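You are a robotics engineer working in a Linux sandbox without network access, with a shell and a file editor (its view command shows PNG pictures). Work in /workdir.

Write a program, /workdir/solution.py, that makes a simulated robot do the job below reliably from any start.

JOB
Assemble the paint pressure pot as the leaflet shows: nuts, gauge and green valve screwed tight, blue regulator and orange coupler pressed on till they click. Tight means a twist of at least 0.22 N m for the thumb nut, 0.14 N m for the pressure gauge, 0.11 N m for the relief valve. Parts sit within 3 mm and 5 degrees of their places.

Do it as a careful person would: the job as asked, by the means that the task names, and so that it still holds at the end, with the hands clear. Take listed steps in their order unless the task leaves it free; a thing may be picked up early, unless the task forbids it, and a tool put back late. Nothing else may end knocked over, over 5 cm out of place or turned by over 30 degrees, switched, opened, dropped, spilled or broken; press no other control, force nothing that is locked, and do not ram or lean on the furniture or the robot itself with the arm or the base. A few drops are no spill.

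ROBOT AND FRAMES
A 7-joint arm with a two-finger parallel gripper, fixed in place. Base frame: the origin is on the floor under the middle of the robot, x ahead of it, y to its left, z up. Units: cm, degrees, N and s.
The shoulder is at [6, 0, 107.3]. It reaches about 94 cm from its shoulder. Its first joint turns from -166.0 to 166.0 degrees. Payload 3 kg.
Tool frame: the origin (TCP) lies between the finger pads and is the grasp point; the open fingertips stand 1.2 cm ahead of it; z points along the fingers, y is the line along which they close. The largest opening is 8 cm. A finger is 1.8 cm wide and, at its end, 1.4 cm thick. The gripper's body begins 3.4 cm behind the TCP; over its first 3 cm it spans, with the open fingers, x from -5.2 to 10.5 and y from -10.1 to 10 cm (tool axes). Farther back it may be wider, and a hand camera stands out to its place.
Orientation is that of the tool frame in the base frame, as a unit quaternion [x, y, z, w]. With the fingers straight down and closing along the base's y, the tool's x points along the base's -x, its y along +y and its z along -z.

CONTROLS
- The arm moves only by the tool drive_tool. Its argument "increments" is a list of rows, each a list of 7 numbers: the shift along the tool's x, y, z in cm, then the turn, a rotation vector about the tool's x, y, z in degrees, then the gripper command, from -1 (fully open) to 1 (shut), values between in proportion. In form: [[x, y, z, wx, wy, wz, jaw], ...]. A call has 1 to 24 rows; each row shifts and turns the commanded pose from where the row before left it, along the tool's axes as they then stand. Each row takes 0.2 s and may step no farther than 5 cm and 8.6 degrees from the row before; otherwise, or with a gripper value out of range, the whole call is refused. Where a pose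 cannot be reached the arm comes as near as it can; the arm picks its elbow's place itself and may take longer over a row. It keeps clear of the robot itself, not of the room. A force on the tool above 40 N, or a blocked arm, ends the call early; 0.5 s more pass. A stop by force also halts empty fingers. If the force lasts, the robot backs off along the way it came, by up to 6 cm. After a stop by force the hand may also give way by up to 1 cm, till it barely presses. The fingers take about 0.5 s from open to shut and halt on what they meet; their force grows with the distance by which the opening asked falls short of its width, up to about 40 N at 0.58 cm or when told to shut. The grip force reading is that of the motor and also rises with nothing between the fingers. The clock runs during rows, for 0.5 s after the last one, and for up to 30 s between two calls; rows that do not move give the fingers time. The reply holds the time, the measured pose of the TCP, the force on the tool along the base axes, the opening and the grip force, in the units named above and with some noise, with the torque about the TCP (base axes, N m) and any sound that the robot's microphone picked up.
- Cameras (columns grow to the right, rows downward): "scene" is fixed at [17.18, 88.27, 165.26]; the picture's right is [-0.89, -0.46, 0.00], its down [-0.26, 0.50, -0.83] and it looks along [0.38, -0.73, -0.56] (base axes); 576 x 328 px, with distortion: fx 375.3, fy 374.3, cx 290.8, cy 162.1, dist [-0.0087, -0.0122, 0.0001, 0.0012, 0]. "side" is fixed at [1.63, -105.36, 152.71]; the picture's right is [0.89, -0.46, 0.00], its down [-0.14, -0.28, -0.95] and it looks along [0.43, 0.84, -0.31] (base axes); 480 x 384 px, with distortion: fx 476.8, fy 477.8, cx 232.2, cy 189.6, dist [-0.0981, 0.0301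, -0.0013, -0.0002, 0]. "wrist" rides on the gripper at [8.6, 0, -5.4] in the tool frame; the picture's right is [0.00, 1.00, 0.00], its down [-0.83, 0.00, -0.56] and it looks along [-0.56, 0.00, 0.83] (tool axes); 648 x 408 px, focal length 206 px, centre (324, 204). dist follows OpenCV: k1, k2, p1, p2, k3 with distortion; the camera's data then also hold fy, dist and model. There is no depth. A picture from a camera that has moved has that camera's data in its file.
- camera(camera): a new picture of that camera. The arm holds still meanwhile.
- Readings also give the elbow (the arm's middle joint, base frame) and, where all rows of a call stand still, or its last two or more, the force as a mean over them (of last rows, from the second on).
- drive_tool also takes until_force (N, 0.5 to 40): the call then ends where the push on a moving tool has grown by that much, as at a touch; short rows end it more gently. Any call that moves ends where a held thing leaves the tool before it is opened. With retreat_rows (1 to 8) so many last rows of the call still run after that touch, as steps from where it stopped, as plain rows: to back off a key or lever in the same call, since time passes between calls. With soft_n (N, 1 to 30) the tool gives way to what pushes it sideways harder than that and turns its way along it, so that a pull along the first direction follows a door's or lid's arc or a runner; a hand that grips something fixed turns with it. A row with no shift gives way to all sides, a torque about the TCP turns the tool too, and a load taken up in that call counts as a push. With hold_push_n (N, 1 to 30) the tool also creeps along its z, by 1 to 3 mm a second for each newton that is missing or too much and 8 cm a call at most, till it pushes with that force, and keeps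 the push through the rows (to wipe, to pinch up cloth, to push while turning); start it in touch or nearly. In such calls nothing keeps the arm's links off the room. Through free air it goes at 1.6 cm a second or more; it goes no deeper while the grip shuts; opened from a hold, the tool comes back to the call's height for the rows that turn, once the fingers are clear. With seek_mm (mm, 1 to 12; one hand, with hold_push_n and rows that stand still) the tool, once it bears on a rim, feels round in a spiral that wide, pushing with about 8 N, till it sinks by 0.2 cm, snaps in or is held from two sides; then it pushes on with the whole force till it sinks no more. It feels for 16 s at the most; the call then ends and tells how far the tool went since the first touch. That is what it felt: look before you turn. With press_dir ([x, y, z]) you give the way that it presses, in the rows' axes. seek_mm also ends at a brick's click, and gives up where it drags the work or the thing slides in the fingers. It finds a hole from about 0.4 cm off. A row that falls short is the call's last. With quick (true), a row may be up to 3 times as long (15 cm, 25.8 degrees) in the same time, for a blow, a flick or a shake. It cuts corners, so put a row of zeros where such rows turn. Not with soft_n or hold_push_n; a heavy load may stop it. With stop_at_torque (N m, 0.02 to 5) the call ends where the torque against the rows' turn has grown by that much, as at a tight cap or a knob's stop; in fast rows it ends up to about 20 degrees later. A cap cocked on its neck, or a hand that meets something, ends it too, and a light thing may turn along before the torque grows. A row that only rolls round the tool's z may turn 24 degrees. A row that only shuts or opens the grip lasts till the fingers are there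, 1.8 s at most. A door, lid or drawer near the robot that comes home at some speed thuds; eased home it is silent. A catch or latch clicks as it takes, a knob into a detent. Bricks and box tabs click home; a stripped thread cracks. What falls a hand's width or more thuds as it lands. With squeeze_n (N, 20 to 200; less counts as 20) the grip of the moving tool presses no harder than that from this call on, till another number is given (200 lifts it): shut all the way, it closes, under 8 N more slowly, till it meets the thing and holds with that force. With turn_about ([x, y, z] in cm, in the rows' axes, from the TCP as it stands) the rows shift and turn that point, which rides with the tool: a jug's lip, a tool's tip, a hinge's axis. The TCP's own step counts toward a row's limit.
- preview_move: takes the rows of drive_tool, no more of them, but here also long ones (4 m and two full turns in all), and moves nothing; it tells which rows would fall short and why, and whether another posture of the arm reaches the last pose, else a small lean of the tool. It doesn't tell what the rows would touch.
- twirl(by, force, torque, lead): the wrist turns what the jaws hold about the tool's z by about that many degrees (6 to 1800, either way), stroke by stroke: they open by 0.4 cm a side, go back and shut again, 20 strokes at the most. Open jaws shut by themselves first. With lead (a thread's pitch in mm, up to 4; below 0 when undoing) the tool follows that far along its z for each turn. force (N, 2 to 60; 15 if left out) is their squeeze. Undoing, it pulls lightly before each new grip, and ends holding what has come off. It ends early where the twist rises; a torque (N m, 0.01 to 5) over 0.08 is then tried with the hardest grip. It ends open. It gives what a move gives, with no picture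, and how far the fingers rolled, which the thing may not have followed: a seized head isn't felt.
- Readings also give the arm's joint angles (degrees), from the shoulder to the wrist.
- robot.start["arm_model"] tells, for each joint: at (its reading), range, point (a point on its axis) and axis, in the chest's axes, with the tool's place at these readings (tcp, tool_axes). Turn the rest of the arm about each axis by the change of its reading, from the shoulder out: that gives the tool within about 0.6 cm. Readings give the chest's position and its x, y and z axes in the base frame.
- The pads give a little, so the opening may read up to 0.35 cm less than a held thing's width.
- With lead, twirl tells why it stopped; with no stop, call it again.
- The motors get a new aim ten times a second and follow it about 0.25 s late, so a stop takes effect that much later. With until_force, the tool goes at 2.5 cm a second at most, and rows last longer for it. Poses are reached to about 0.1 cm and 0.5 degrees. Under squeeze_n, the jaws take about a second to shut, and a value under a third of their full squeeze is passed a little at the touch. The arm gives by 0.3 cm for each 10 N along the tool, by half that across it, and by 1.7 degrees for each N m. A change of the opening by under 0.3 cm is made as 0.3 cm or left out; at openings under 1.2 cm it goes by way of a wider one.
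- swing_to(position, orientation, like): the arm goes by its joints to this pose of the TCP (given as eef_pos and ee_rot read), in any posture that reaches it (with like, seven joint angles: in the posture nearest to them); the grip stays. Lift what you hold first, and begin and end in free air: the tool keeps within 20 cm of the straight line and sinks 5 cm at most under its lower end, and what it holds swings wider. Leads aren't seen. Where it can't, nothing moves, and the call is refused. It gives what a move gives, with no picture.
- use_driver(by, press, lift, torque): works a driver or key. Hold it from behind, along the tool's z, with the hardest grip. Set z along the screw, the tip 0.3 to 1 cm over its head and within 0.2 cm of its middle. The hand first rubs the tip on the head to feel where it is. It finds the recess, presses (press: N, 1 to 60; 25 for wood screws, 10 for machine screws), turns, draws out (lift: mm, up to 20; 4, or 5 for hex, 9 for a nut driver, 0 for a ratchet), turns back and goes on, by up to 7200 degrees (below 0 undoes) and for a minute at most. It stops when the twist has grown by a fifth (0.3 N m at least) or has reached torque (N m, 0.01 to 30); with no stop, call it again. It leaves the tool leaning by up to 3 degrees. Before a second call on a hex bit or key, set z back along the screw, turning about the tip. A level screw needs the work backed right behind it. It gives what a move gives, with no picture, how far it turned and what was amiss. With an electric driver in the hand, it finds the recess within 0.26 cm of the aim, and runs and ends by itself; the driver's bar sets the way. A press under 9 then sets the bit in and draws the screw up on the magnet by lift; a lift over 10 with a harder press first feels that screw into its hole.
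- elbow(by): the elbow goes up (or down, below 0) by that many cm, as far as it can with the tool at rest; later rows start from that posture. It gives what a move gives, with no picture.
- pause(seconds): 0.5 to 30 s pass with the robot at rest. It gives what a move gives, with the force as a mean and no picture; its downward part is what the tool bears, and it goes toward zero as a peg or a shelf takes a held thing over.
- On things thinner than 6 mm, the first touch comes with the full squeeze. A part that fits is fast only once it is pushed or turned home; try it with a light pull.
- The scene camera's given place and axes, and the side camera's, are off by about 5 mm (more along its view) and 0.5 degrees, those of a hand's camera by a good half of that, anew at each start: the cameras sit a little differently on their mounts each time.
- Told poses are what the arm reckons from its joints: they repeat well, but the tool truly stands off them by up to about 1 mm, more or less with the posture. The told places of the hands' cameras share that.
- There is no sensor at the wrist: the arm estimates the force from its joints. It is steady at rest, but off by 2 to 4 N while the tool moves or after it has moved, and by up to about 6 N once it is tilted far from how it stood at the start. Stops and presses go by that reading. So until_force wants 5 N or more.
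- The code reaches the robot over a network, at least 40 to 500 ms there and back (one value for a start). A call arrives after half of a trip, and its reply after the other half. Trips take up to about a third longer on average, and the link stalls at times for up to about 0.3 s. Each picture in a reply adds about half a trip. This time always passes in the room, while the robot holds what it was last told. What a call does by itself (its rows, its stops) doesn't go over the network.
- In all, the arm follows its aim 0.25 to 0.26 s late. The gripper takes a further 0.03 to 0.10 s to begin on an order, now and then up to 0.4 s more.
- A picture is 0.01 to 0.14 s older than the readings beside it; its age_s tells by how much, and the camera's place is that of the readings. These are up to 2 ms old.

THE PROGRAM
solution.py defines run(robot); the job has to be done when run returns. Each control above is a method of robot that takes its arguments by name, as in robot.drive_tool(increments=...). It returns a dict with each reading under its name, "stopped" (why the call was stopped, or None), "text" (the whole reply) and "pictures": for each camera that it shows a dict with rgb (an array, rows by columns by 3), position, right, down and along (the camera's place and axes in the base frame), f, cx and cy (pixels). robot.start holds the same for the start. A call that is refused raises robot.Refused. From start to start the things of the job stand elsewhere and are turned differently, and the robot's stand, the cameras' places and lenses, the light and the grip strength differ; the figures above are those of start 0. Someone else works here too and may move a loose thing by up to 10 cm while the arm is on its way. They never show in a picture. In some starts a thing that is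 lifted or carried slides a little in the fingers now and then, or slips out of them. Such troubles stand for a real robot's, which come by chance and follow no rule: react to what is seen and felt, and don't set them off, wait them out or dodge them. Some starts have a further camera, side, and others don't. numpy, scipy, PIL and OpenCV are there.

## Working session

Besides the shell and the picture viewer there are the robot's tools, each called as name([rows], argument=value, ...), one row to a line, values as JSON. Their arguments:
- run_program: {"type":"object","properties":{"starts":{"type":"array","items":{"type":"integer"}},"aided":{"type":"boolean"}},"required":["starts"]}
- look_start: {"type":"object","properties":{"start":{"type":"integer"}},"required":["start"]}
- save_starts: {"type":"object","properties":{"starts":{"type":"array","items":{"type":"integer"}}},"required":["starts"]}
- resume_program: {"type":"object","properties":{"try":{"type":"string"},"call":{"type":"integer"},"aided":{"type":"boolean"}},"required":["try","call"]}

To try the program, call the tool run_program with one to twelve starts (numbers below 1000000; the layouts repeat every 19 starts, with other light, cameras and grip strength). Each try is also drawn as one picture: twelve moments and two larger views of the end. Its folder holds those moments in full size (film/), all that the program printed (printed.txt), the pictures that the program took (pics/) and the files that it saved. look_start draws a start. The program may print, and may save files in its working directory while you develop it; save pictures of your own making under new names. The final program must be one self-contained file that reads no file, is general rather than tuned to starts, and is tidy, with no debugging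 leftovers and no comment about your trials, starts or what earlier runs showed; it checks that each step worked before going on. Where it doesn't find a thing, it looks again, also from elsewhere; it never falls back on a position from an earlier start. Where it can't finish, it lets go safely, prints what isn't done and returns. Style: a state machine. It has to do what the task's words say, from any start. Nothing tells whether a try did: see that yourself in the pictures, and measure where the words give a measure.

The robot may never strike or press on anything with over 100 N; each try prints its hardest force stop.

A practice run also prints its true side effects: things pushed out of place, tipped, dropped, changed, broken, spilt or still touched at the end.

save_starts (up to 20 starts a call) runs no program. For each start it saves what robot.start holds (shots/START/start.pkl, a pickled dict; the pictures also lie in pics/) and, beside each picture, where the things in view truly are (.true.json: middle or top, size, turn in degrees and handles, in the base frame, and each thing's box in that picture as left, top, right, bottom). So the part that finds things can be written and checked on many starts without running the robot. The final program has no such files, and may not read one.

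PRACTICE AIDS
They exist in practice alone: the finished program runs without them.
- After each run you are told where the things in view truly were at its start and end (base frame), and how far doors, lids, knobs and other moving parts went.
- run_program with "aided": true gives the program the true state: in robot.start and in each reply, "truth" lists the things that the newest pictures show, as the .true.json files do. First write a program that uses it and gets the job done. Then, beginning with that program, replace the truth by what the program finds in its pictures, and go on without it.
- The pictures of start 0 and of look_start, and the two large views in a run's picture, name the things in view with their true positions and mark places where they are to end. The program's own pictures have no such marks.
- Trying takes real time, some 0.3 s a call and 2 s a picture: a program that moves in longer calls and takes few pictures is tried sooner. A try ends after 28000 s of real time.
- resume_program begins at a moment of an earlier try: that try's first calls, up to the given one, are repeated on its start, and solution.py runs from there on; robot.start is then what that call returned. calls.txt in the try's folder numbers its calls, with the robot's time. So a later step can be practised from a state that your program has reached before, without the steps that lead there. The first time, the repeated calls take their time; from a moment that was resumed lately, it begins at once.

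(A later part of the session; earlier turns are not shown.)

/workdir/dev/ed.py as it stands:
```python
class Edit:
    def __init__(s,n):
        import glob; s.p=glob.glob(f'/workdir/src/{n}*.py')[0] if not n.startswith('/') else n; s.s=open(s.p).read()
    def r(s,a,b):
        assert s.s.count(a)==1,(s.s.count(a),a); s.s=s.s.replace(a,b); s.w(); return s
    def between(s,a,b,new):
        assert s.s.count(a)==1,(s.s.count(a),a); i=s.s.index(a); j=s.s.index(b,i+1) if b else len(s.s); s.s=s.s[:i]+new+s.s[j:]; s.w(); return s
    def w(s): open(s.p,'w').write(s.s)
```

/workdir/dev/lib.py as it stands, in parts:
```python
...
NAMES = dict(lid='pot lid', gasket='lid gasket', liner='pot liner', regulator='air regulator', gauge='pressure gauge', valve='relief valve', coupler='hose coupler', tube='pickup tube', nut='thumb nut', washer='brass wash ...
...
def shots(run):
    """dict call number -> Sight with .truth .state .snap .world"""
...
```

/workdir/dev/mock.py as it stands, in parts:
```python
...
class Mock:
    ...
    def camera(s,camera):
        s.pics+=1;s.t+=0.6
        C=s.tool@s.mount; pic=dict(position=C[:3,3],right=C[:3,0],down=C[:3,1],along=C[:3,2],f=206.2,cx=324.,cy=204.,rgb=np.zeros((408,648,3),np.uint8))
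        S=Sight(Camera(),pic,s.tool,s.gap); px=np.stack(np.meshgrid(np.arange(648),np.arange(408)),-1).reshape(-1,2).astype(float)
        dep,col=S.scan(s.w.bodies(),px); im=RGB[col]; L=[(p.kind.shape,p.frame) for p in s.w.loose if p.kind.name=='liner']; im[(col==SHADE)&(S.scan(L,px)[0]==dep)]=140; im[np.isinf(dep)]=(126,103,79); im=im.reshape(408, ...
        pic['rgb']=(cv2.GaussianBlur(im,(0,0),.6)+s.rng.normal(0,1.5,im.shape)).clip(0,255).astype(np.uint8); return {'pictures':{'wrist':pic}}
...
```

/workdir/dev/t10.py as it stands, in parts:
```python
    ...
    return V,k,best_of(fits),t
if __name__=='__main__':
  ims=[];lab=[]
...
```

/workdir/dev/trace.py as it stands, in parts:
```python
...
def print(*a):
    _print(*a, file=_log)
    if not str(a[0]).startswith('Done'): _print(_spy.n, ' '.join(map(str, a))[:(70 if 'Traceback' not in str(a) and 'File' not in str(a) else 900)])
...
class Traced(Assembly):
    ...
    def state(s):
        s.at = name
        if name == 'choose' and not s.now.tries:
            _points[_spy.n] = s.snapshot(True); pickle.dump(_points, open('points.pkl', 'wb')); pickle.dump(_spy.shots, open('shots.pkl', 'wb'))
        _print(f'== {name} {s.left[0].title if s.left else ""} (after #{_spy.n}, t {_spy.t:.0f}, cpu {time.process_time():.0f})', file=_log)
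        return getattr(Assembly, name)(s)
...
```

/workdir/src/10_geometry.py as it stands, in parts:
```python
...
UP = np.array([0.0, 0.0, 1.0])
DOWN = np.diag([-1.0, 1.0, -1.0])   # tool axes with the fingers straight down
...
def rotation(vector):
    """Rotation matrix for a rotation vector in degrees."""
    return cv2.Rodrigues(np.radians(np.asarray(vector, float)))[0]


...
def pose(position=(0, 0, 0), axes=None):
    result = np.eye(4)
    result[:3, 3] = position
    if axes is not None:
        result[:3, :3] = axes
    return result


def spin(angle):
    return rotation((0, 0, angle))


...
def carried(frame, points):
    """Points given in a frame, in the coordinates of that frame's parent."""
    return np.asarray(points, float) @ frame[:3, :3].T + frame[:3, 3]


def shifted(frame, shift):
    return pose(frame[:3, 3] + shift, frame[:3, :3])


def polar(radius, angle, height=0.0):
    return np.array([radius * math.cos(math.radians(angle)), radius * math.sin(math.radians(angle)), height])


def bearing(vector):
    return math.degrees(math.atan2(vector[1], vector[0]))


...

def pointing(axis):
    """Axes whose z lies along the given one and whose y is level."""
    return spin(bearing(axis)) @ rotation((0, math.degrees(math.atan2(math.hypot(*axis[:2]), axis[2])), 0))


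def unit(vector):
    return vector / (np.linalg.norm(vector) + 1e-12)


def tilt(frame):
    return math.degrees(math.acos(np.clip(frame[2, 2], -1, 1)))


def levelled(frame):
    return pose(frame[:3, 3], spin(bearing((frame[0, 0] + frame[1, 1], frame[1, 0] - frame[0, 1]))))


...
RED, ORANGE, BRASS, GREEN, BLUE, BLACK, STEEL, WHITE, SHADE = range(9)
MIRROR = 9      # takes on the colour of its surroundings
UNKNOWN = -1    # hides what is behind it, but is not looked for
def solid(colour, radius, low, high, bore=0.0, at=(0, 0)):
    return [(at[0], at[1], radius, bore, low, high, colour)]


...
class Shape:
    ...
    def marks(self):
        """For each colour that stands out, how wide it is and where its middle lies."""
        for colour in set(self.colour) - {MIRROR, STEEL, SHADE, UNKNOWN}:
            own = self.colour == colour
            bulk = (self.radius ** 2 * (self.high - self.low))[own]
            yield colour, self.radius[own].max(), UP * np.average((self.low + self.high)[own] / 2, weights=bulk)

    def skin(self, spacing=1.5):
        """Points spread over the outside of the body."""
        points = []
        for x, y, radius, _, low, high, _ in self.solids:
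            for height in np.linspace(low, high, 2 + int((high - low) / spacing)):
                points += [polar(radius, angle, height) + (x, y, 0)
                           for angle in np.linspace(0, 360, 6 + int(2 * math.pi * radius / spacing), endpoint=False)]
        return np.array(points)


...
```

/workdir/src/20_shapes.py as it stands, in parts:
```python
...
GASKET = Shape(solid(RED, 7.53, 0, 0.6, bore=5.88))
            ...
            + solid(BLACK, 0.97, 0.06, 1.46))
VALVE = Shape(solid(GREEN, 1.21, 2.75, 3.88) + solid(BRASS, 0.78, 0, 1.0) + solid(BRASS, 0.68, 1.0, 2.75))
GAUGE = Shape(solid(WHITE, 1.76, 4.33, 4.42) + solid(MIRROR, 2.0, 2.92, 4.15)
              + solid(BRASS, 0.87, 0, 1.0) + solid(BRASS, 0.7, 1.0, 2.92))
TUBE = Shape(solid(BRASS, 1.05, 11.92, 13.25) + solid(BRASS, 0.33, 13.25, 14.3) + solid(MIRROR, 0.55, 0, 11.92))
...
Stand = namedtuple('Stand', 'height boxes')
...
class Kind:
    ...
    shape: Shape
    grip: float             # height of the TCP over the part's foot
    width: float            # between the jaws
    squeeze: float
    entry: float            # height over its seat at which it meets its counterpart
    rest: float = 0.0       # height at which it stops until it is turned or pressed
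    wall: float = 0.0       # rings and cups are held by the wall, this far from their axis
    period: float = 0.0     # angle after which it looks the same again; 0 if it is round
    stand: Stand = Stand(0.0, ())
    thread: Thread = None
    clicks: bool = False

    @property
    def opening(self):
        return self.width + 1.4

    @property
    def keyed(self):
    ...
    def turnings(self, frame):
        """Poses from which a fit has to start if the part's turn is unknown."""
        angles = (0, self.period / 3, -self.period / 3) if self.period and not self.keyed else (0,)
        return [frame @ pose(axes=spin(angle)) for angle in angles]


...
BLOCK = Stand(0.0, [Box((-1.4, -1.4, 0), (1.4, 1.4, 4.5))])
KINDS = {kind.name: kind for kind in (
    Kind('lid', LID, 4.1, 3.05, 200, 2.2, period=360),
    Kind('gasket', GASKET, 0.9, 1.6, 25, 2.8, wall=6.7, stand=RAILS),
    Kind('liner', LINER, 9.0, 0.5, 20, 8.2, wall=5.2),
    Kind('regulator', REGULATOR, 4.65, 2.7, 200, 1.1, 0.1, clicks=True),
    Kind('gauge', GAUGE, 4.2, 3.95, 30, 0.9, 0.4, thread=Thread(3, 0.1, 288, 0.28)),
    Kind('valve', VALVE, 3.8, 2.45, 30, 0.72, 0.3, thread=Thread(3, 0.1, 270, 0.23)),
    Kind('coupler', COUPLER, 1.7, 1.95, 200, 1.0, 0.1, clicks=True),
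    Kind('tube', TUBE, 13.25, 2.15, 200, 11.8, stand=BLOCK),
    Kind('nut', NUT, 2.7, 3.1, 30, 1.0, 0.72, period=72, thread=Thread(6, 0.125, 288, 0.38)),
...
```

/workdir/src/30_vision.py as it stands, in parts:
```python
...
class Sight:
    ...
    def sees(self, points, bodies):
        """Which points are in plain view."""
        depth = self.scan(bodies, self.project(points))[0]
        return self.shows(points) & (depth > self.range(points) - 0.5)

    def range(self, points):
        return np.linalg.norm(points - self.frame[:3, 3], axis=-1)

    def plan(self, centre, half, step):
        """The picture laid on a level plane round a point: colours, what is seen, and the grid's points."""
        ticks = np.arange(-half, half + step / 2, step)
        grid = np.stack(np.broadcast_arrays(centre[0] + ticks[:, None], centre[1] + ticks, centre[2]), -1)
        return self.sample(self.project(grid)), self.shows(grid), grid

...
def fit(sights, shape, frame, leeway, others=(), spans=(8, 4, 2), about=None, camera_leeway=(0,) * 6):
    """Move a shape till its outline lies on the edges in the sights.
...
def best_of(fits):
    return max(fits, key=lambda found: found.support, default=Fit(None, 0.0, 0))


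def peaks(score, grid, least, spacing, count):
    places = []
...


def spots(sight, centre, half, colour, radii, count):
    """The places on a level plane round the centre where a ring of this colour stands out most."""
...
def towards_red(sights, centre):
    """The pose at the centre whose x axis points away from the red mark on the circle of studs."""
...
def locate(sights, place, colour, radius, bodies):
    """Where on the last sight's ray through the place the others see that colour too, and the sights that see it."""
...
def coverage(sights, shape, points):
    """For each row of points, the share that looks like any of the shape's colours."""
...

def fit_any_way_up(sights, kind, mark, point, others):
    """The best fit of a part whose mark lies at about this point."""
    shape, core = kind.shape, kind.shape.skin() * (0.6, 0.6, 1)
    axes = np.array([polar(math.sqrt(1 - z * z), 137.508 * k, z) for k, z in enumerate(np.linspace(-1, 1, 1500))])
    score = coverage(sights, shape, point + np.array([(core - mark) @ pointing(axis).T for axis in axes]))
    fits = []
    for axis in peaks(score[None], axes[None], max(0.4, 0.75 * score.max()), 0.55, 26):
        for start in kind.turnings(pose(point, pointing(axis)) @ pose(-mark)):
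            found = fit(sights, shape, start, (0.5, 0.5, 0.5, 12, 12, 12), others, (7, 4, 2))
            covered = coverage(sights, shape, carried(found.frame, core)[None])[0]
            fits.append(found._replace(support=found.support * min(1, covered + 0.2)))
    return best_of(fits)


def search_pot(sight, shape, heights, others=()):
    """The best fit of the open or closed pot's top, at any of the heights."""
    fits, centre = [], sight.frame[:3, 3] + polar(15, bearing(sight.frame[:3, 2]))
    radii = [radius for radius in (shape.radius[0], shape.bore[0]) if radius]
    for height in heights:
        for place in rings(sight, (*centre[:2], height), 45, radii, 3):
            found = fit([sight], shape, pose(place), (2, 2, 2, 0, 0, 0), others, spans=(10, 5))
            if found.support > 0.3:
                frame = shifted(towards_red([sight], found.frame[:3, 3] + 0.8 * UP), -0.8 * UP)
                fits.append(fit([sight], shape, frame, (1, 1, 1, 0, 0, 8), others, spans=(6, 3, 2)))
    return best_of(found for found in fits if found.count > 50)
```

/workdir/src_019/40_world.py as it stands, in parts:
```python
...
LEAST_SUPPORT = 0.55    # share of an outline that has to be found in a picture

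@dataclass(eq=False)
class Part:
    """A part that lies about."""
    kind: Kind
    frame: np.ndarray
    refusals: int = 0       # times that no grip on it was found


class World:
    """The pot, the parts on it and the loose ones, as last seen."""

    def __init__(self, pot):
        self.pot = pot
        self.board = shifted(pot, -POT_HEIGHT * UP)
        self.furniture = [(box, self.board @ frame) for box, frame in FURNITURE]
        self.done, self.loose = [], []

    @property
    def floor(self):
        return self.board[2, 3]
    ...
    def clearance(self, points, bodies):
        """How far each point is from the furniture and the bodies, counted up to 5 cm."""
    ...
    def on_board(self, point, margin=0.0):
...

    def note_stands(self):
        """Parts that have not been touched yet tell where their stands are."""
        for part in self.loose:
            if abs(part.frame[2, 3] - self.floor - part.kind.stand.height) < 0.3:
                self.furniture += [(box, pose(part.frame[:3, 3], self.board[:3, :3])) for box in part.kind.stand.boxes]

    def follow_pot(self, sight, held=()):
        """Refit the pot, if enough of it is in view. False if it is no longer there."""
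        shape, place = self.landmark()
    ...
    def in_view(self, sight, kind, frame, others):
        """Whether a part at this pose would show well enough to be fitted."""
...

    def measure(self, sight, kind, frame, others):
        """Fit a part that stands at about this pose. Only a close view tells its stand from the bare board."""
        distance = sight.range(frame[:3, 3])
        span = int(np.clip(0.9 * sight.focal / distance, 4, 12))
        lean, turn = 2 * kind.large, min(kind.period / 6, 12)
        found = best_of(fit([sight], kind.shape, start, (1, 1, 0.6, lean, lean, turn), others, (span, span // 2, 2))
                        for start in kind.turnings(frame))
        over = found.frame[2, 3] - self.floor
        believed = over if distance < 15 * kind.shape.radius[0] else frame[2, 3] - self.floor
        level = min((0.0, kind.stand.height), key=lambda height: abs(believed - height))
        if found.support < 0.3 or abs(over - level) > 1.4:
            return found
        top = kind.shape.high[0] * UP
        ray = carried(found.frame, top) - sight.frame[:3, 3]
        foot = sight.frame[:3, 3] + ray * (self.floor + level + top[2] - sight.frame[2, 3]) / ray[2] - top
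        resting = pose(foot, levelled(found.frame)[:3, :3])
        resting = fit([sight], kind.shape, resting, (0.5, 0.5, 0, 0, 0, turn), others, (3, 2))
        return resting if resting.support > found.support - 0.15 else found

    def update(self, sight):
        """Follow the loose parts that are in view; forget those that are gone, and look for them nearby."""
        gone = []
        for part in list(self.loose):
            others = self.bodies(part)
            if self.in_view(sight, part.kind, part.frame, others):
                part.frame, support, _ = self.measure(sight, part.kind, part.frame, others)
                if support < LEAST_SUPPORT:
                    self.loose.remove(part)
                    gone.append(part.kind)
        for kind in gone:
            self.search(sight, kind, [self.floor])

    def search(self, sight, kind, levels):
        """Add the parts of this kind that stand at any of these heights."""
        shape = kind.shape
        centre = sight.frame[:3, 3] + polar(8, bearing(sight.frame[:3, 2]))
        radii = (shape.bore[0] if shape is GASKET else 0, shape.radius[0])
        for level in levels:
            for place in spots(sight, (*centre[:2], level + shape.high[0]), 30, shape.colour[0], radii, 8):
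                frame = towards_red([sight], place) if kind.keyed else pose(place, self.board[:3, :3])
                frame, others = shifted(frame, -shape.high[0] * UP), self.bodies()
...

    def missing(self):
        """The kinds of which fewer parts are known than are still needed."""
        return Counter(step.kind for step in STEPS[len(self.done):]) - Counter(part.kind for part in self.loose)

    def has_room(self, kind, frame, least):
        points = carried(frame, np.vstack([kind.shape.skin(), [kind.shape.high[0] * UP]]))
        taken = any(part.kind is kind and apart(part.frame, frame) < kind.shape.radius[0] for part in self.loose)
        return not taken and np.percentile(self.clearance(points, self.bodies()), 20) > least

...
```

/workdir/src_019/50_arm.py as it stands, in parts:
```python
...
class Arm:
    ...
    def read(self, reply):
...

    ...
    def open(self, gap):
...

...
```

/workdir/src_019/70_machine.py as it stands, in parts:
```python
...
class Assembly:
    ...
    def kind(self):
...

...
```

View /workdir/v/a.png

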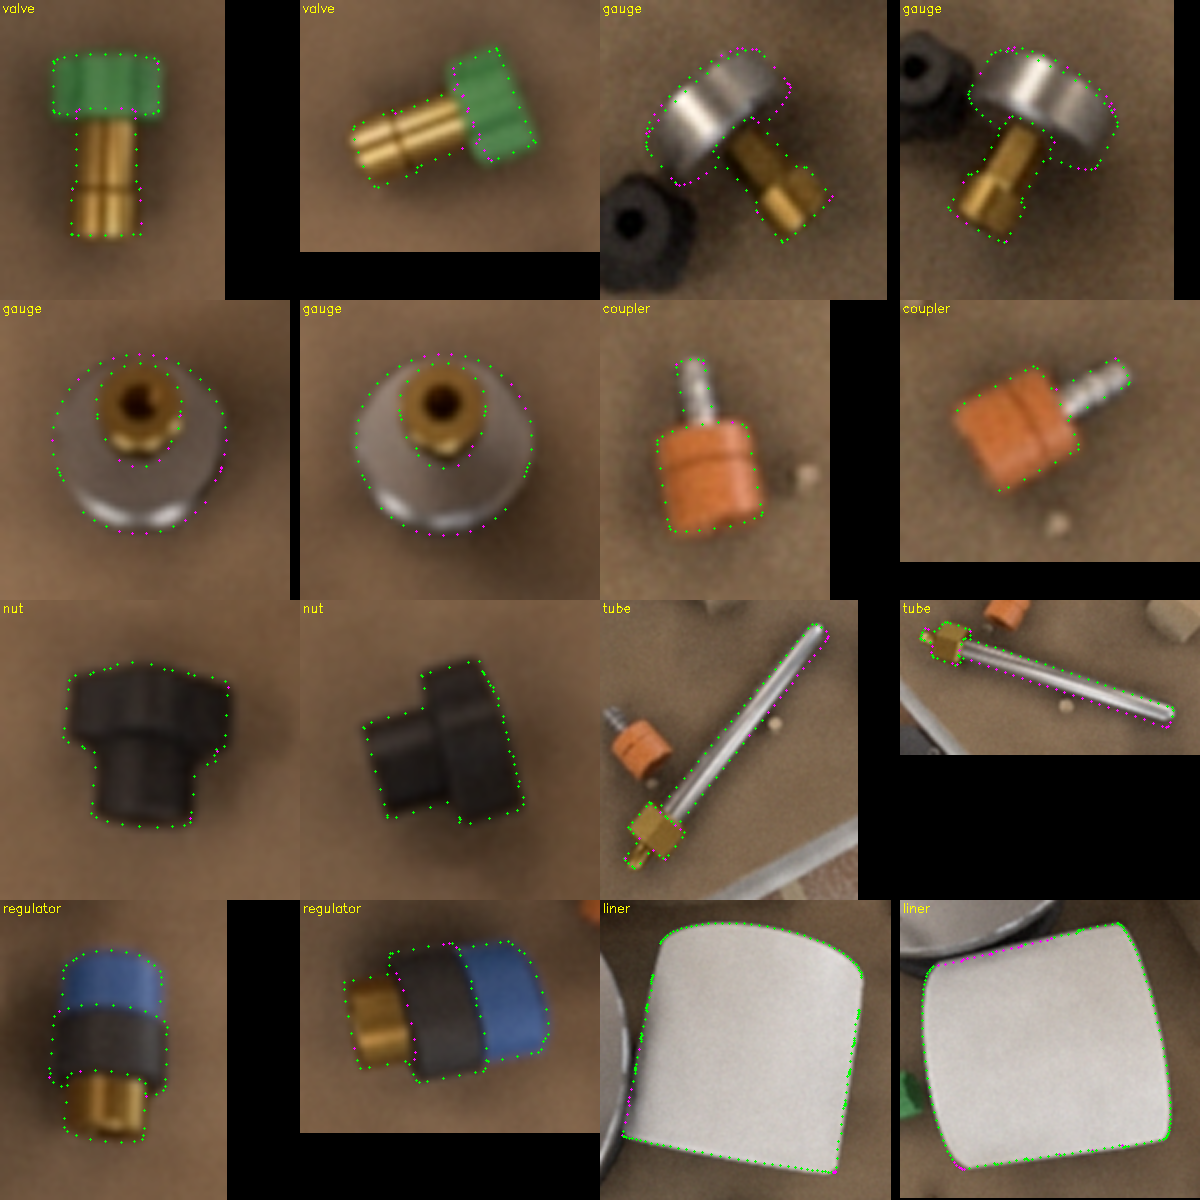

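```bash
cd /workdir; python3 - <<'E'
exec(open('/workdir/dev/ed.py').read())
g=Edit('10')
g.between('def pointing(axis):','def unit(','')
s=Edit('20')
s.r("solid(BRASS, 0.78, 0, 1.0) + solid(BRASS, 0.68, 1.0, 2.75)","solid(BRASS, 0.72, 0, 1.0) + solid(BRASS, 0.61, 1.0, 2.75)")
s.r("solid(BRASS, 0.87, 0, 1.0) + solid(BRASS, 0.7, 1.0, 2.92)","solid(BRASS, 0.83, 0, 1.15) + solid(BRASS, 0.6, 1.15, 2.92)")
s.r('''    stand: Stand = Stand(0.0, ())
''','''    lying: float = 90.0     # its tilt when it lies on its side
    stand: Stand = Stand(0.0, ())
''')
s.r("0.72, 0.3, thread=","0.72, 0.3, lying=80, thread=")
s.r("200, 11.8, stand=BLOCK","200, 11.8, lying=88, stand=BLOCK")
v=Edit('30')
v.between('def fit_any_way_up(','def search_pot(','''def attitudes(sights, kind, mark, point):
    """The poses worth trying for a part that has fallen, and has its mark at this point."""
    upright, core = pose(point) @ pose(-mark), kind.shape.core()
    headings = np.array([polar(1, heading) for heading in range(0, 360, 2)])

    def lying(heading):
        return pose(point, spin(bearing(heading)) @ rotation((0, kind.lying, 0)) @ spin(kind.period / 2)) @ pose(-mark)

    score = coverage(sights, kind.shape, np.array([carried(lying(heading), core) for heading in headings]))
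    best = peaks(score[None], headings[None], 0.8 * score.max(), 0.45, 12)
    return [*map(lying, best), *kind.turnings(upright), *kind.turnings(pose(point, DOWN) @ pose(-mark))]


''')
g.r('''    def skin(self, spacing=1.5):''','''    def core(self):
        """Points well inside the outline, however the body is seen."""
        return self.skin() * (0.6, 0.6, 1)

    def skin(self, spacing=1.5):''')
w=Edit('40')
w.between('@dataclass(eq=False)','class World:','''@dataclass(eq=False)
class Part:
    """A part that lies about."""
    kind: Kind
    frame: np.ndarray
    sure: bool = True       # nothing has happened that could have toppled it
    refusals: int = 0       # times that no grip on it was found

    @property
    def toppled(self):
        return tilt(self.frame) > 20

    @property
    def way(self):
        """The direction from which the hand comes to it."""
        return unit(UP + 0.9 * self.frame[:3, 2]) if self.toppled else UP


''')
w.r('''        self.done, self.loose = [], []
''','''        self.done, self.loose = [], []
        self.block = None       # where the tube stood
''')
w.r('''for box in part.kind.stand.boxes]
''','''for box in part.kind.stand.boxes]
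                if part.kind.stand is BLOCK:
                    self.block = part.frame[:3, 3]
''')
w.between('    def measure(self, sight','    def missing(self)','''    def measure(self, sight, kind, frame, others):
        """Fit a part that is at about this pose. Only a close view tells its stand from the bare board."""
        shape, distance = kind.shape, sight.range(frame[:3, 3])
        span = int(np.clip(0.9 * sight.focal / distance, 4, 12))
        lean, turn = 2 * kind.large, min(kind.period / 6, 12)
        standing = tilt(frame) < 10 and -0.6 < frame[2, 3] - self.floor < kind.stand.height + 0.6
        leeway = (1, 1, 0.6 * (standing or kind.large), lean, lean, turn if standing else 6)
        found = best_of(fit([sight], shape, start, leeway, others, (span, span // 2, 2))
                        for start in (kind.turnings(frame) if tilt(frame) < 10 else [frame]))
        if found.support < 0.3 or not standing:
            return found
        believed = (found.frame if distance < 15 * shape.radius[0] else frame)[2, 3] - self.floor
        level = min((0.0, kind.stand.height), key=lambda height: abs(believed - height))
        top = shape.high[0] * UP
        ray = carried(found.frame, top) - sight.frame[:3, 3]
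        foot = sight.frame[:3, 3] + ray * (self.floor + level + top[2] - sight.frame[2, 3]) / ray[2] - top
        resting = pose(foot, levelled(found.frame)[:3, :3])
        resting = fit([sight], shape, resting, (0.5, 0.5, 0, 0, 0, turn), others, (3, 2))
        if found.support > resting.support + 0.15 and self.rests(kind, found.frame, others):
            return found
        return resting

    def update(self, sight, chosen=None):
        """Follow the loose parts that are in view, and look nearby for those that are gone.

        A part that is neither confirmed nor found elsewhere is kept as an obstacle, unless it is the chosen one.
        """
        for part in list(self.loose):
            others = self.bodies(part)
            if self.in_view(sight, part.kind, part.frame, others):
                found = self.measure(sight, part.kind, part.frame, others)
                if found.support >= LEAST_SUPPORT:
                    part.frame = found.frame
                    continue
                self.loose.remove(part)
                if not self.search(sight, part.kind, [self.floor]) and part is not chosen:
                    self.loose.append(part)

    def search(self, sight, kind, levels):
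        """Add the parts of this kind that stand upright at any of these heights, and return them."""
        shape, known = kind.shape, len(self.loose)
        radii = (shape.bore[0] if shape is GASKET else 0, shape.radius[0])
        for level in levels:
            for place in spots(sight, sight.ahead(level + shape.high[0]), 30, shape.colour[0], radii, 8):
                frame = towards_red([sight], place) if kind.keyed else pose(place, self.board[:3, :3])
                frame, others = shifted(frame, -shape.high[0] * UP), self.bodies()
                if (self.on_board(place) == (level >= self.floor) and self.in_view(sight, kind, frame, others)
                        and self.has_room(kind, frame, -1.0)):
                    frame, support, _ = self.measure(sight, kind, frame, others)
                    if support >= LEAST_SUPPORT + 0.1 and self.has_room(kind, frame) and self.rests(kind, frame, others):
                        self.loose.append(Part(kind, frame))
        return self.loose[known:]

    def search_fallen(self, sights, kind, levels):
        """Fits of a part that rests any way up, where the last sight and an earlier one show one of its colours."""
        sight, bodies, fits = sights[-1], self.bodies(), []
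        for colour, radius, mark in kind.shape.marks() if kind.topples else ():
            tried = []
            for level in levels:
                for place in spots(sight, sight.ahead(level + radius), 30, colour, (0, radius), 8):
                    point, views = locate(sights, place, colour, radius, bodies)
                    room = self.clearance(point[None], bodies)[0]
                    if (len(views) > 1 and 0 < room < min(kind.shape.height, 5) + 0.5
                            and all(np.linalg.norm(point - other) > radius for other in tried)):
                        tried.append(point)
                        fits += [self.settle(views, kind, start) for start in attitudes(views, kind, mark, point)]
        return fits

    def settle(self, sights, kind, frame):
        """Fit a part in several sights. It has no support where it would float or sink into something."""
        shape, bodies = kind.shape, self.bodies()
        frame = fit(sights, shape, frame, (0.5, 0.5, 0.5, 0, 0, 12), bodies, (7, 4)).frame
        over = carried(frame, shape.skin())[:, 2].min() - self.floor
        if abs(over) < 0.6 and not kind.large:
            found = fit(sights, shape, shifted(frame, -over * UP), (0.3, 0.3, 0.03, 0, 0, 6), bodies, (3, 2))
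        else:
            found = fit(sights, shape, frame, (0.3, 0.3, 0.3, 5, 5, 6), bodies, (4, 2))
        covered = coverage(sights, shape, carried(found.frame, shape.core())[None])[0] if kind.topples else 1
        possible = self.has_room(kind, found.frame) and self.rests(kind, found.frame, bodies)
        return found._replace(support=found.support * min(1, covered + 0.3) * possible)

''')
w.between('    def has_room(self','\n\n\n','''    def has_room(self, kind, frame, least=-0.45):
        """Whether a part at this pose would be neither inside something nor a known part over again."""
        middle = carried(frame, kind.shape.middle)
        taken = any(np.linalg.norm((carried(part.frame, part.kind.shape.middle) - middle)[:2])
                    < min(kind.shape.radius[0], part.kind.shape.radius[0]) for part in self.loose)
        points = carried(frame, np.vstack([kind.shape.skin(), [kind.shape.high[0] * UP]]))
        return not taken and np.percentile(self.clearance(points, self.bodies()), 20) > least

    def rests(self, kind, frame, others):
        """Whether there is something under the part to bear it."""
        return -0.7 < self.clearance(carried(frame, kind.shape.skin()), others).min() < kind.stand.height + 0.6''') if False else None
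s=w.s; i=s.index('    def has_room(self'); w.s=s[:i]+'''    def has_room(self, kind, frame, least=-0.45):
        """Whether a part at this pose would be neither inside something nor a known part over again."""
        middle = carried(frame, kind.shape.middle)
        taken = any(np.linalg.norm((carried(part.frame, part.kind.shape.middle) - middle)[:2])
                    < min(kind.shape.radius[0], part.kind.shape.radius[0]) for part in self.loose)
        points = carried(frame, np.vstack([kind.shape.skin(), [kind.shape.high[0] * UP]]))
        return not taken and np.percentile(self.clearance(points, self.bodies()), 20) > least

    def rests(self, kind, frame, others):
        """Whether there is something under the part to bear it."""
        return -0.9 < self.clearance(carried(frame, kind.shape.skin()), others).min() < kind.stand.height + 0.6


'''; w.w()
v.r('''    def plan(self, centre''','''    def ahead(self, height):
        """The point at this height that lies a little way in front of the camera."""
        return (self.frame[:3, 3] + polar(8, bearing(self.frame[:3, 2]))) * (1, 1, 0) + height * UP

    def plan(self, centre''')
E
cat > dev/t9.py <<'E'
exec(open('/workdir/dev/lib.py').read())
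ims=[];lab=[]
for run in sys.argv[1].split(','):
    S=shots(run); groups=[]
    for n,s in S.items():
        if s.state.startswith('fallen'):
            if not groups or groups[-1][0]!=s.state or n-groups[-1][1][-1].n>3: groups.append((s.state,[]))
            groups[-1][1].append(s)
    extra=[('x regulator',G) for st,G in groups if 'liner' in st and run.endswith('57')]
    for st,G in groups+extra:
        k=KINDS[st.split()[1]]; G=G[-3:]; w=G[-1].world; T0=time.time()
        res=sorted(w.search_fallen(G,k,(w.floor,w.pot[2,3]+1.4)),key=lambda f:-f.support); out=[]; seen=[]
        for f in res:
            c=carried(f.frame,k.shape.middle); key=(c,f.frame[:3,2])
            if f.support<.3 or any(np.linalg.norm(c-a)<1 and b@key[1]>.9 for a,b in seen): continue
            seen.append(key); T=[t for s in G for t in s.truth if NAMES[k.name] in t['name']]
            t=min(T,key=lambda t:np.linalg.norm(c-t['centre'])) if T else None
            out.append(f'{f.support:.2f}/{f.count} t{tilt(f.frame):.0f} '+(f'({t["tilt"]}) {(c-t["centre"]).round(1)}' if t else ''))
        print(run[-2:],G[0].n,k.name,f'{time.time()-T0:.1f}s',' | '.join(out[:4]))
E
python3 dev/t9.py 020_start57,020_start62,020_start64
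```

```text
57 30 nut 3.4s 0.96/158 t90 (90) [0.  0.1 0.3] | 0.59/61 t96 (90) [  1.2 -12.4   2.2] | 0.52/125 t0 (90) [0.2 0.1 0.1] | 0.52/50 t9 (90) [  1.1 -12.5   1.4]
57 50 nut 4.4s 0.94/141 t90 (90) [0.  0.1 0.3] | 0.93/113 t0 (0) [0.  0.1 0.1] | 0.48/132 t95 (0) [0.2 0.  0.7] | 0.48/145 t94 (90) [ 0.4  0.2 -0.1]
57 70 valve 1.8s 0.73/164 t80 (80) [-0. -0.  0.]
57 90 gauge 5.2s 0.86/63 t180 (180) [0.1 0.  0. ]
57 110 coupler 0.4s 0.81/136 t90 (90) [ 0.  -0.   0.1] | 0.30/120 t0 (90) [-0.7 -0.5  0.8]
57 141 nut 1.8s 1.00/125 t0 (0) [0.  0.2 0.1] | 0.97/58 t0 (0) [0.  0.1 0.1] | 0.68/59 t180 (0) [ 0.5 -0.2  0.1] | 0.45/66 t90 (0) [0.  0.9 0.2]
57 163 liner 5.3s 0.83/470 t82 (82) [ 0.  -0.   0.1] | 0.48/478 t101 (82) [ 0.3 -0.4  0. ]
57 163 regulator 4.5s 0.90/211 t90 (90) [0. 0. 0.] | 0.34/205 t90 (90) [0.3 0.7 0. ]
62 49 nut 1.8s 1.00/124 t0 (0) [-0.1  0.1 -0.1] | 0.44/153 t90 (0) [-0.2  0.   0. ] | 0.44/152 t94 (0) [-0.2  0.3  0.3] | 0.41/148 t90 (0) [-0.3 -0.   0. ]
62 80 gauge 3.8s 0.88/67 t180 (180) [-0.1 -0.1 -0.1]
62 100 coupler 0.3s 0.89/132 t90 (90) [-0.  -0.  -0.1]
62 131 nut 2.1s 1.00/126 t0 (0) [-0.2  0.1 -0.1] | 1.00/124 t180 (180) [-0.1  0.1 -0.1] | 0.45/152 t88 (180) [-0.2  0.1 -0.6] | 0.45/137 t90 (180) [ 0.1 -0.1 -0.7]
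62 153 liner 6.1s 0.85/468 t87 (87) [-0. -0. -0.] | 0.47/457 t97 (87) [ 0.6 -0.1 -0.1]
62 173 tube 0.5s 
64 41 nut 2.2s 0.95/119 t0 (0) [ 0.1  0.1 -0. ] | 0.50/163 t90 (0) [0.  0.  0.1] | 0.44/142 t90 (0) [ 0.1 -0.   0.1] | 0.44/162 t90 (0) [0.3 0.2 0.1]
64 61 valve 1.5s 0.77/161 t80 (80) [ 0.1 -0.  -0. ]
64 81 gauge 5.0s 0.59/161 t90 (90) [ 0.1 -0.  -0. ]
64 101 coupler 0.9s 0.94/126 t90 (90) [ 0.1 -0.1  0. ] | 0.44/117 t0 (90) [-0.7  0.   0.8]
64 133 nut 2.4s 1.00/123 t0 (0) [ 0.1  0.2 -0. ] | 0.91/129 t180 (180) [ 0.1  0.2 -0. ] | 0.88/97 t0 (0) [0.1 0.2 0. ] | 0.50/113 t90 (0) [-0.6  0.8  0.7]
64 155 liner 1.4s 
```

```bash
cd /workdir; python3 - <<'E'
exec(open('/workdir/dev/ed.py').read())
Edit('20').r("solid(WHITE, 1.76, 4.33, 4.42) + solid(MIRROR, 2.0, 2.92, 4.15)","solid(WHITE, 1.76, 4.4, 4.42) + solid(UNKNOWN, 1.8, 4.15, 4.4) + solid(MIRROR, 2.0, 2.92, 4.15)")
exec(open('/workdir/dev/lib.py').read())
for run,n,name in (('020_start62',49,'nut'),('020_start64',41,'nut'),('020_start62',173,'tube'),('020_start64',81,'gauge')):
    S=shots(run); G=[S[k] for k in S if n<=k<=n+4]; k=KINDS[name]; w=G[-1].world; s=G[-1]; bodies=w.bodies()
    t=[t for v in G for t in v.truth if NAMES[name] in t['name'] and t['tilt']>10][0]; c=np.array(t['centre'])
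    print(run,n,len(G),[(p.kind.name,(p.frame[:3,3]-c).round(1)) for p in w.loose if np.linalg.norm(p.frame[:3,3]-c)<10])
    for colour,radius,mark in k.shape.marks():
        for place in spots(s,s.ahead(w.floor+radius),30,colour,(0,radius),8):
            if np.linalg.norm(place-c)<k.shape.size+1:
                p,V=locate(G,place,colour,radius,bodies); print('  ',colour,(place-c).round(1),(p-c).round(1),len(V),w.clearance(p[None],bodies))
                if len(V)>1:
                    for a in attitudes(V,k,mark,p):
                        f=w.settle(V,k,a)
                        if f.support>.3 or name=='tube' or tilt(a)>170: print('     ',round(tilt(a)),round(f.support,2),f.count,(carried(f.frame,k.shape.middle)-c).round(2),w.has_room(k,f.frame),w.rests(k,f.frame,bodies))
E
```

```text
020_start62 49 2 [('washer', array([-6.8,  2.4, -0.7]))]
   5 [ 0.3  0.2 -0. ] [1.5 0.6 2.2] 2 [3.601]
      90 0.45 93 [ 0.53 -0.01  0.3 ] True True
      90 0.36 95 [0.35 0.48 0.02] True True
      90 0.38 96 [0.13 0.32 0.02] True True
      90 0.46 93 [0.06 0.01 0.02] True True
      90 0.4 95 [ 0.32 -0.04  0.46] True True
      0 0.61 84 [ 0.28  0.15 -0.14] True True
      0 0.5 82 [ 0.47  0.12 -0.13] True True
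      180 0.49 85 [0.1  0.19 0.26] True True
      180 0.97 87 [-0.13  0.14 -0.1 ] True True
      180 0.96 84 [-0.03  0.19  0.18] True True
020_start64 41 2 [('washer', array([-3.1,  6.9, -0.6]))]
   5 [ 0.5 -0.1  0.1] [ 1.4 -0.7  2. ] 2 [3.292]
      90 0.32 101 [ 1.09 -0.44  0.13] True True
      90 0.31 90 [0.67 0.03 0.12] True True
      90 0.44 91 [ 0.42 -0.25  0.13] True True
      90 0.33 97 [ 0.1  -0.08  0.13] True True
      90 0.43 92 [0.47 0.24 0.12] True True
      90 0.38 109 [ 0.63 -0.17  0.13] True True
      90 0.4 97 [0.73 0.12 0.49] True True
      0 0.54 80 [ 0.54 -0.28 -0.02] True True
      180 0.99 80 [ 0.16  0.16 -0.01] True True
      180 0.98 82 [0.23 0.16 0.15] True True
      180 0.41 78 [ 0.61 -0.23 -0.02] True True
020_start62 173 2 []
   2 [-5.4  1.8  0.1] [-5.8  2.4 -1.5] 2 [-0.57]
      88 0.0 67 [-0.08  0.15 -0.74] True False
      0 0.0 30 [-5.31  2.01 -5.86] False False
      180 0.0 71 [-5.52  1.97  4.74] True False
020_start64 81 2 []
   2 [-0.   0.3 -1.2] [ 0.  -0.4  1.6] 2 [3.582]
      90 0.39 69 [ 0.47  0.7  -0.02] True True
      90 0.35 52 [-0.58 -1.18 -0.02] True True
      180 0.0 41 [ 0.12 -0.07 -0.97] False False
   2 [-0.4 -1.3 -1.2] [-0.3 -1.7  1. ] 2 [3.025]
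      90 0.77 69 [ 0.11  0.03 -0.01] True True
      180 0.0 43 [-0.36 -1.62  1.15] True False
   7 [ 0.6  1.5 -0.3] [ 0.6  1.8 -1.2] 2 [0.763]
      90 0.87 69 [ 0.14  0.07 -0.02] True True
      180 0.0 46 [0.58 1.78 0.95] True False
```

```bash
cd /workdir; python3 - <<'E'
exec(open('/workdir/dev/ed.py').read())
v=Edit('30')
v.between('def locate(','def coverage(','')
v.between('def attitudes(','def search_pot(','''def attitudes(sights, kind, level, mark, eye, place):
    """The poses worth trying for a part that has fallen on a level, its mark in line with the eye and the place."""
    skin, core = kind.shape.skin() - mark, kind.shape.core()

    def resting(axes):
        height = level - (skin @ axes[2]).min()
        return pose(eye + (place - eye) * (height - eye[2]) / (place[2] - eye[2]), axes) @ pose(-mark)

    def lying(heading):
        return resting(spin(bearing(heading)) @ rotation((0, kind.lying, 0)) @ spin(kind.period / 2))

    def covered(frames):
        return coverage(sights, kind.shape, np.array([carried(frame, core) for frame in frames]))

    headings = np.array([polar(1, heading) for heading in range(0, 360, 2)])
    score = covered(map(lying, headings))
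    frames = [lying(heading) for heading in peaks(score[None], headings[None], 0.8 * score.max(), 0.45, 12)]
    frames += kind.turnings(resting(np.eye(3))) + kind.turnings(resting(DOWN))
    return [frame for frame, share in zip(frames, covered(frames)) if share > 0.5]


''')
v.r('''    def ahead(self, height):
        """The point at this height that lies a little way in front of the camera."""
        return (self.frame[:3, 3] + polar(8, bearing(self.frame[:3, 2]))) * (1, 1, 0) + height * UP

''','')
v.r('''    def project(self, points):''','''    @property
    def ahead(self):
        """The x and y of a place a little way in front of the camera."""
        return (self.frame[:3, 3] + polar(8, bearing(self.frame[:3, 2])))[:2]

    def project(self, points):''')
w=Edit('40')
w.r("spots(sight, sight.ahead(level + shape.high[0]), 30,","spots(sight, (*sight.ahead, level + shape.high[0]), 30,")
w.between('    def search_fallen(','    def settle(','''    def fallen(self, sights, kind, centre, half):
        """Fits of a part that rests any way up on the level round the centre."""
        fits, bodies, level = [], self.bodies(), centre[2]
        for sight, (colour, radius, mark) in itertools.product(sights, kind.shape.marks() if kind.topples else ()):
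            for place in spots(sight, (*centre[:2], level + radius), half, colour, (0, radius), 8):
                if sight.sees(place[None], bodies)[0] and sight.range(place) < 30 + 3 * radius:
                    fits += [self.settle(sights, kind, frame)
                             for frame in attitudes(sights, kind, level, mark, sight.frame[:3, 3], place)
                             if self.rests(kind, frame, bodies) and self.has_room(kind, frame, -1.0)]
        return fits

''')
E
cat > dev/t9.py <<'E'
exec(open('/workdir/dev/lib.py').read())
def report(res,k,G,n=4):
    out=[];seen=[]
    for f in sorted(res,key=lambda f:-f.support):
        c=carried(f.frame,k.shape.middle); key=(c,f.frame[:3,2])
        if f.support<.45 or any(np.linalg.norm(c-a)<1 and b@key[1]>.9 for a,b in seen): continue
        seen.append(key); T=[t for s in G for t in s.truth if NAMES[k.name] in t['name']]
        t=min(T,key=lambda t:np.linalg.norm(c-t['centre'])) if T else None
        out.append(f'{f.support:.2f}/{f.count} t{tilt(f.frame):.0f}'+(f'({t["tilt"]}){np.linalg.norm(c-t["centre"]):.1f}' if t else ''))
    return ' | '.join(out[:n])
if __name__=='__main__':
  for run in sys.argv[1].split(','):
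    S=shots(run); groups=[]
    for n,s in S.items():
        if s.state.startswith('fallen'):
            if not groups or groups[-1][0]!=s.state or n-groups[-1][1][-1].n>3: groups.append((s.state,[]))
            groups[-1][1].append(s)
    extra=[('x regulator',G) for st,G in groups if 'liner' in st and run.endswith('57')]
    for st,G in groups+extra:
        k=KINDS[st.split()[1]]; w=G[-1].world; T0=time.time()
        res=[f for level in (w.floor,w.pot[2,3]+.7,w.pot[2,3]+2.9) for f in w.fallen(G[:1],k,(*G[0].ahead,level),30)]
        a=report(res,k,G,3); T1=time.time(); b=best_of(res); G=G[-3:]
        r2=w.fallen(G,k,(*carried(b.frame,k.shape.middle)[:2],w.floor),k.shape.size+3) if b.frame is not None else []
        print(run[-2:],G[0].n,k.name,f'{T1-T0:.0f}s',a,f'  ==> {time.time()-T1:.0f}s',report(r2,k,G,2))
E
python3 dev/t9.py 020_start57,020_start62,020_start64
```

```text
57 30 nut 2s 0.96/47 t90(90)0.3 | 0.63/41 t0(90)0.2 | 0.62/53 t89(90)0.8   ==> 3s 0.97/155 t90(90)0.3 | 0.55/148 t90(90)0.6
57 50 nut 2s 1.00/45 t90(90)0.3 | 1.00/40 t0(0)0.1 | 0.56/48 t90(0)0.2   ==> 2s 0.94/141 t90(90)0.3 | 0.49/136 t90(90)0.5
57 70 valve 1s 0.92/51 t80(80)0.0 | 0.45/22 t0(80)1.0   ==> 2s 0.76/161 t80(80)0.0
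57 90 gauge 2s 1.00/23 t180(180)0.1 | 0.63/25 t179(180)11.4   ==> 2s 0.94/65 t180(180)0.1
57 110 coupler 0s 0.78/36 t90(90)0.1 | 0.69/35 t90(90)1.3 | 0.67/30 t180(90)1.6   ==> 1s 0.82/136 t90(90)0.1 | 0.54/146 t90(90)1.6
57 141 nut 2s 1.00/43 t0(0)0.2 | 1.00/51 t90(90)0.3 | 0.92/36 t0(0)0.1   ==> 2s 1.00/125 t0(0)0.2 | 0.48/155 t90(0)0.2
57 163 liner 2s 0.45/133 t87(82)0.2   ==> 4s 0.83/472 t83(82)0.1 | 0.46/475 t97(82)0.3
57 163 regulator 3s 0.81/83 t90(90)0.1   ==> 3s 0.90/211 t90(90)0.0
62 49 nut 2s 1.00/41 t180(180)0.2 | 1.00/41 t0(0)0.2 | 0.57/47 t87(0)1.0   ==> 3s 0.99/126 t180(180)0.2 | 0.54/127 t5(180)0.7
62 80 gauge 2s 0.92/26 t180(180)0.2   ==> 2s 0.91/65 t180(180)0.1
62 100 coupler 0s 0.52/23 t180(90)1.9   ==> 1s 0.88/132 t90(90)0.1
62 131 nut 3s 1.00/39 t180(180)0.2 | 1.00/40 t0(0)0.2 | 0.94/36 t0(0)0.2   ==> 3s 1.00/124 t180(180)0.2
62 153 liner 2s    ==> 4s 0.87/469 t88(87)0.1 | 0.57/439 t96(87)0.3
62 173 tube 1s 0.79/29 t89(88)0.9   ==> 0s 0.85/96 t88(88)0.1 | 0.52/124 t180(88)8.4
64 41 nut 1s 1.00/38 t180(180)0.2 | 1.00/35 t0(0)0.2 | 0.68/41 t180(0)0.3   ==> 2s 0.99/121 t180(180)0.2 | 0.47/142 t92(180)0.7
64 61 valve 1s 0.89/54 t80(80)0.1   ==> 2s 0.79/159 t80(80)0.1
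64 81 gauge 1s 0.85/33 t90(90)0.1 | 0.58/19 t180(90)1.4 | 0.52/19 t180(90)0.4   ==> 1s 0.83/95 t90(90)0.1
64 101 coupler 0s 0.95/39 t90(90)0.1 | 0.68/22 t180(90)1.3   ==> 0s 0.95/126 t90(90)0.1 | 0.46/112 t0(90)1.1
64 133 nut 2s 1.00/35 t0(0)0.2 | 0.97/38 t0(0)0.2 | 0.88/41 t180(180)0.2   ==> 3s 1.00/123 t0(0)0.2 | 0.52/138 t90(0)0.4
64 155 liner 1s    ==> 0s 
```

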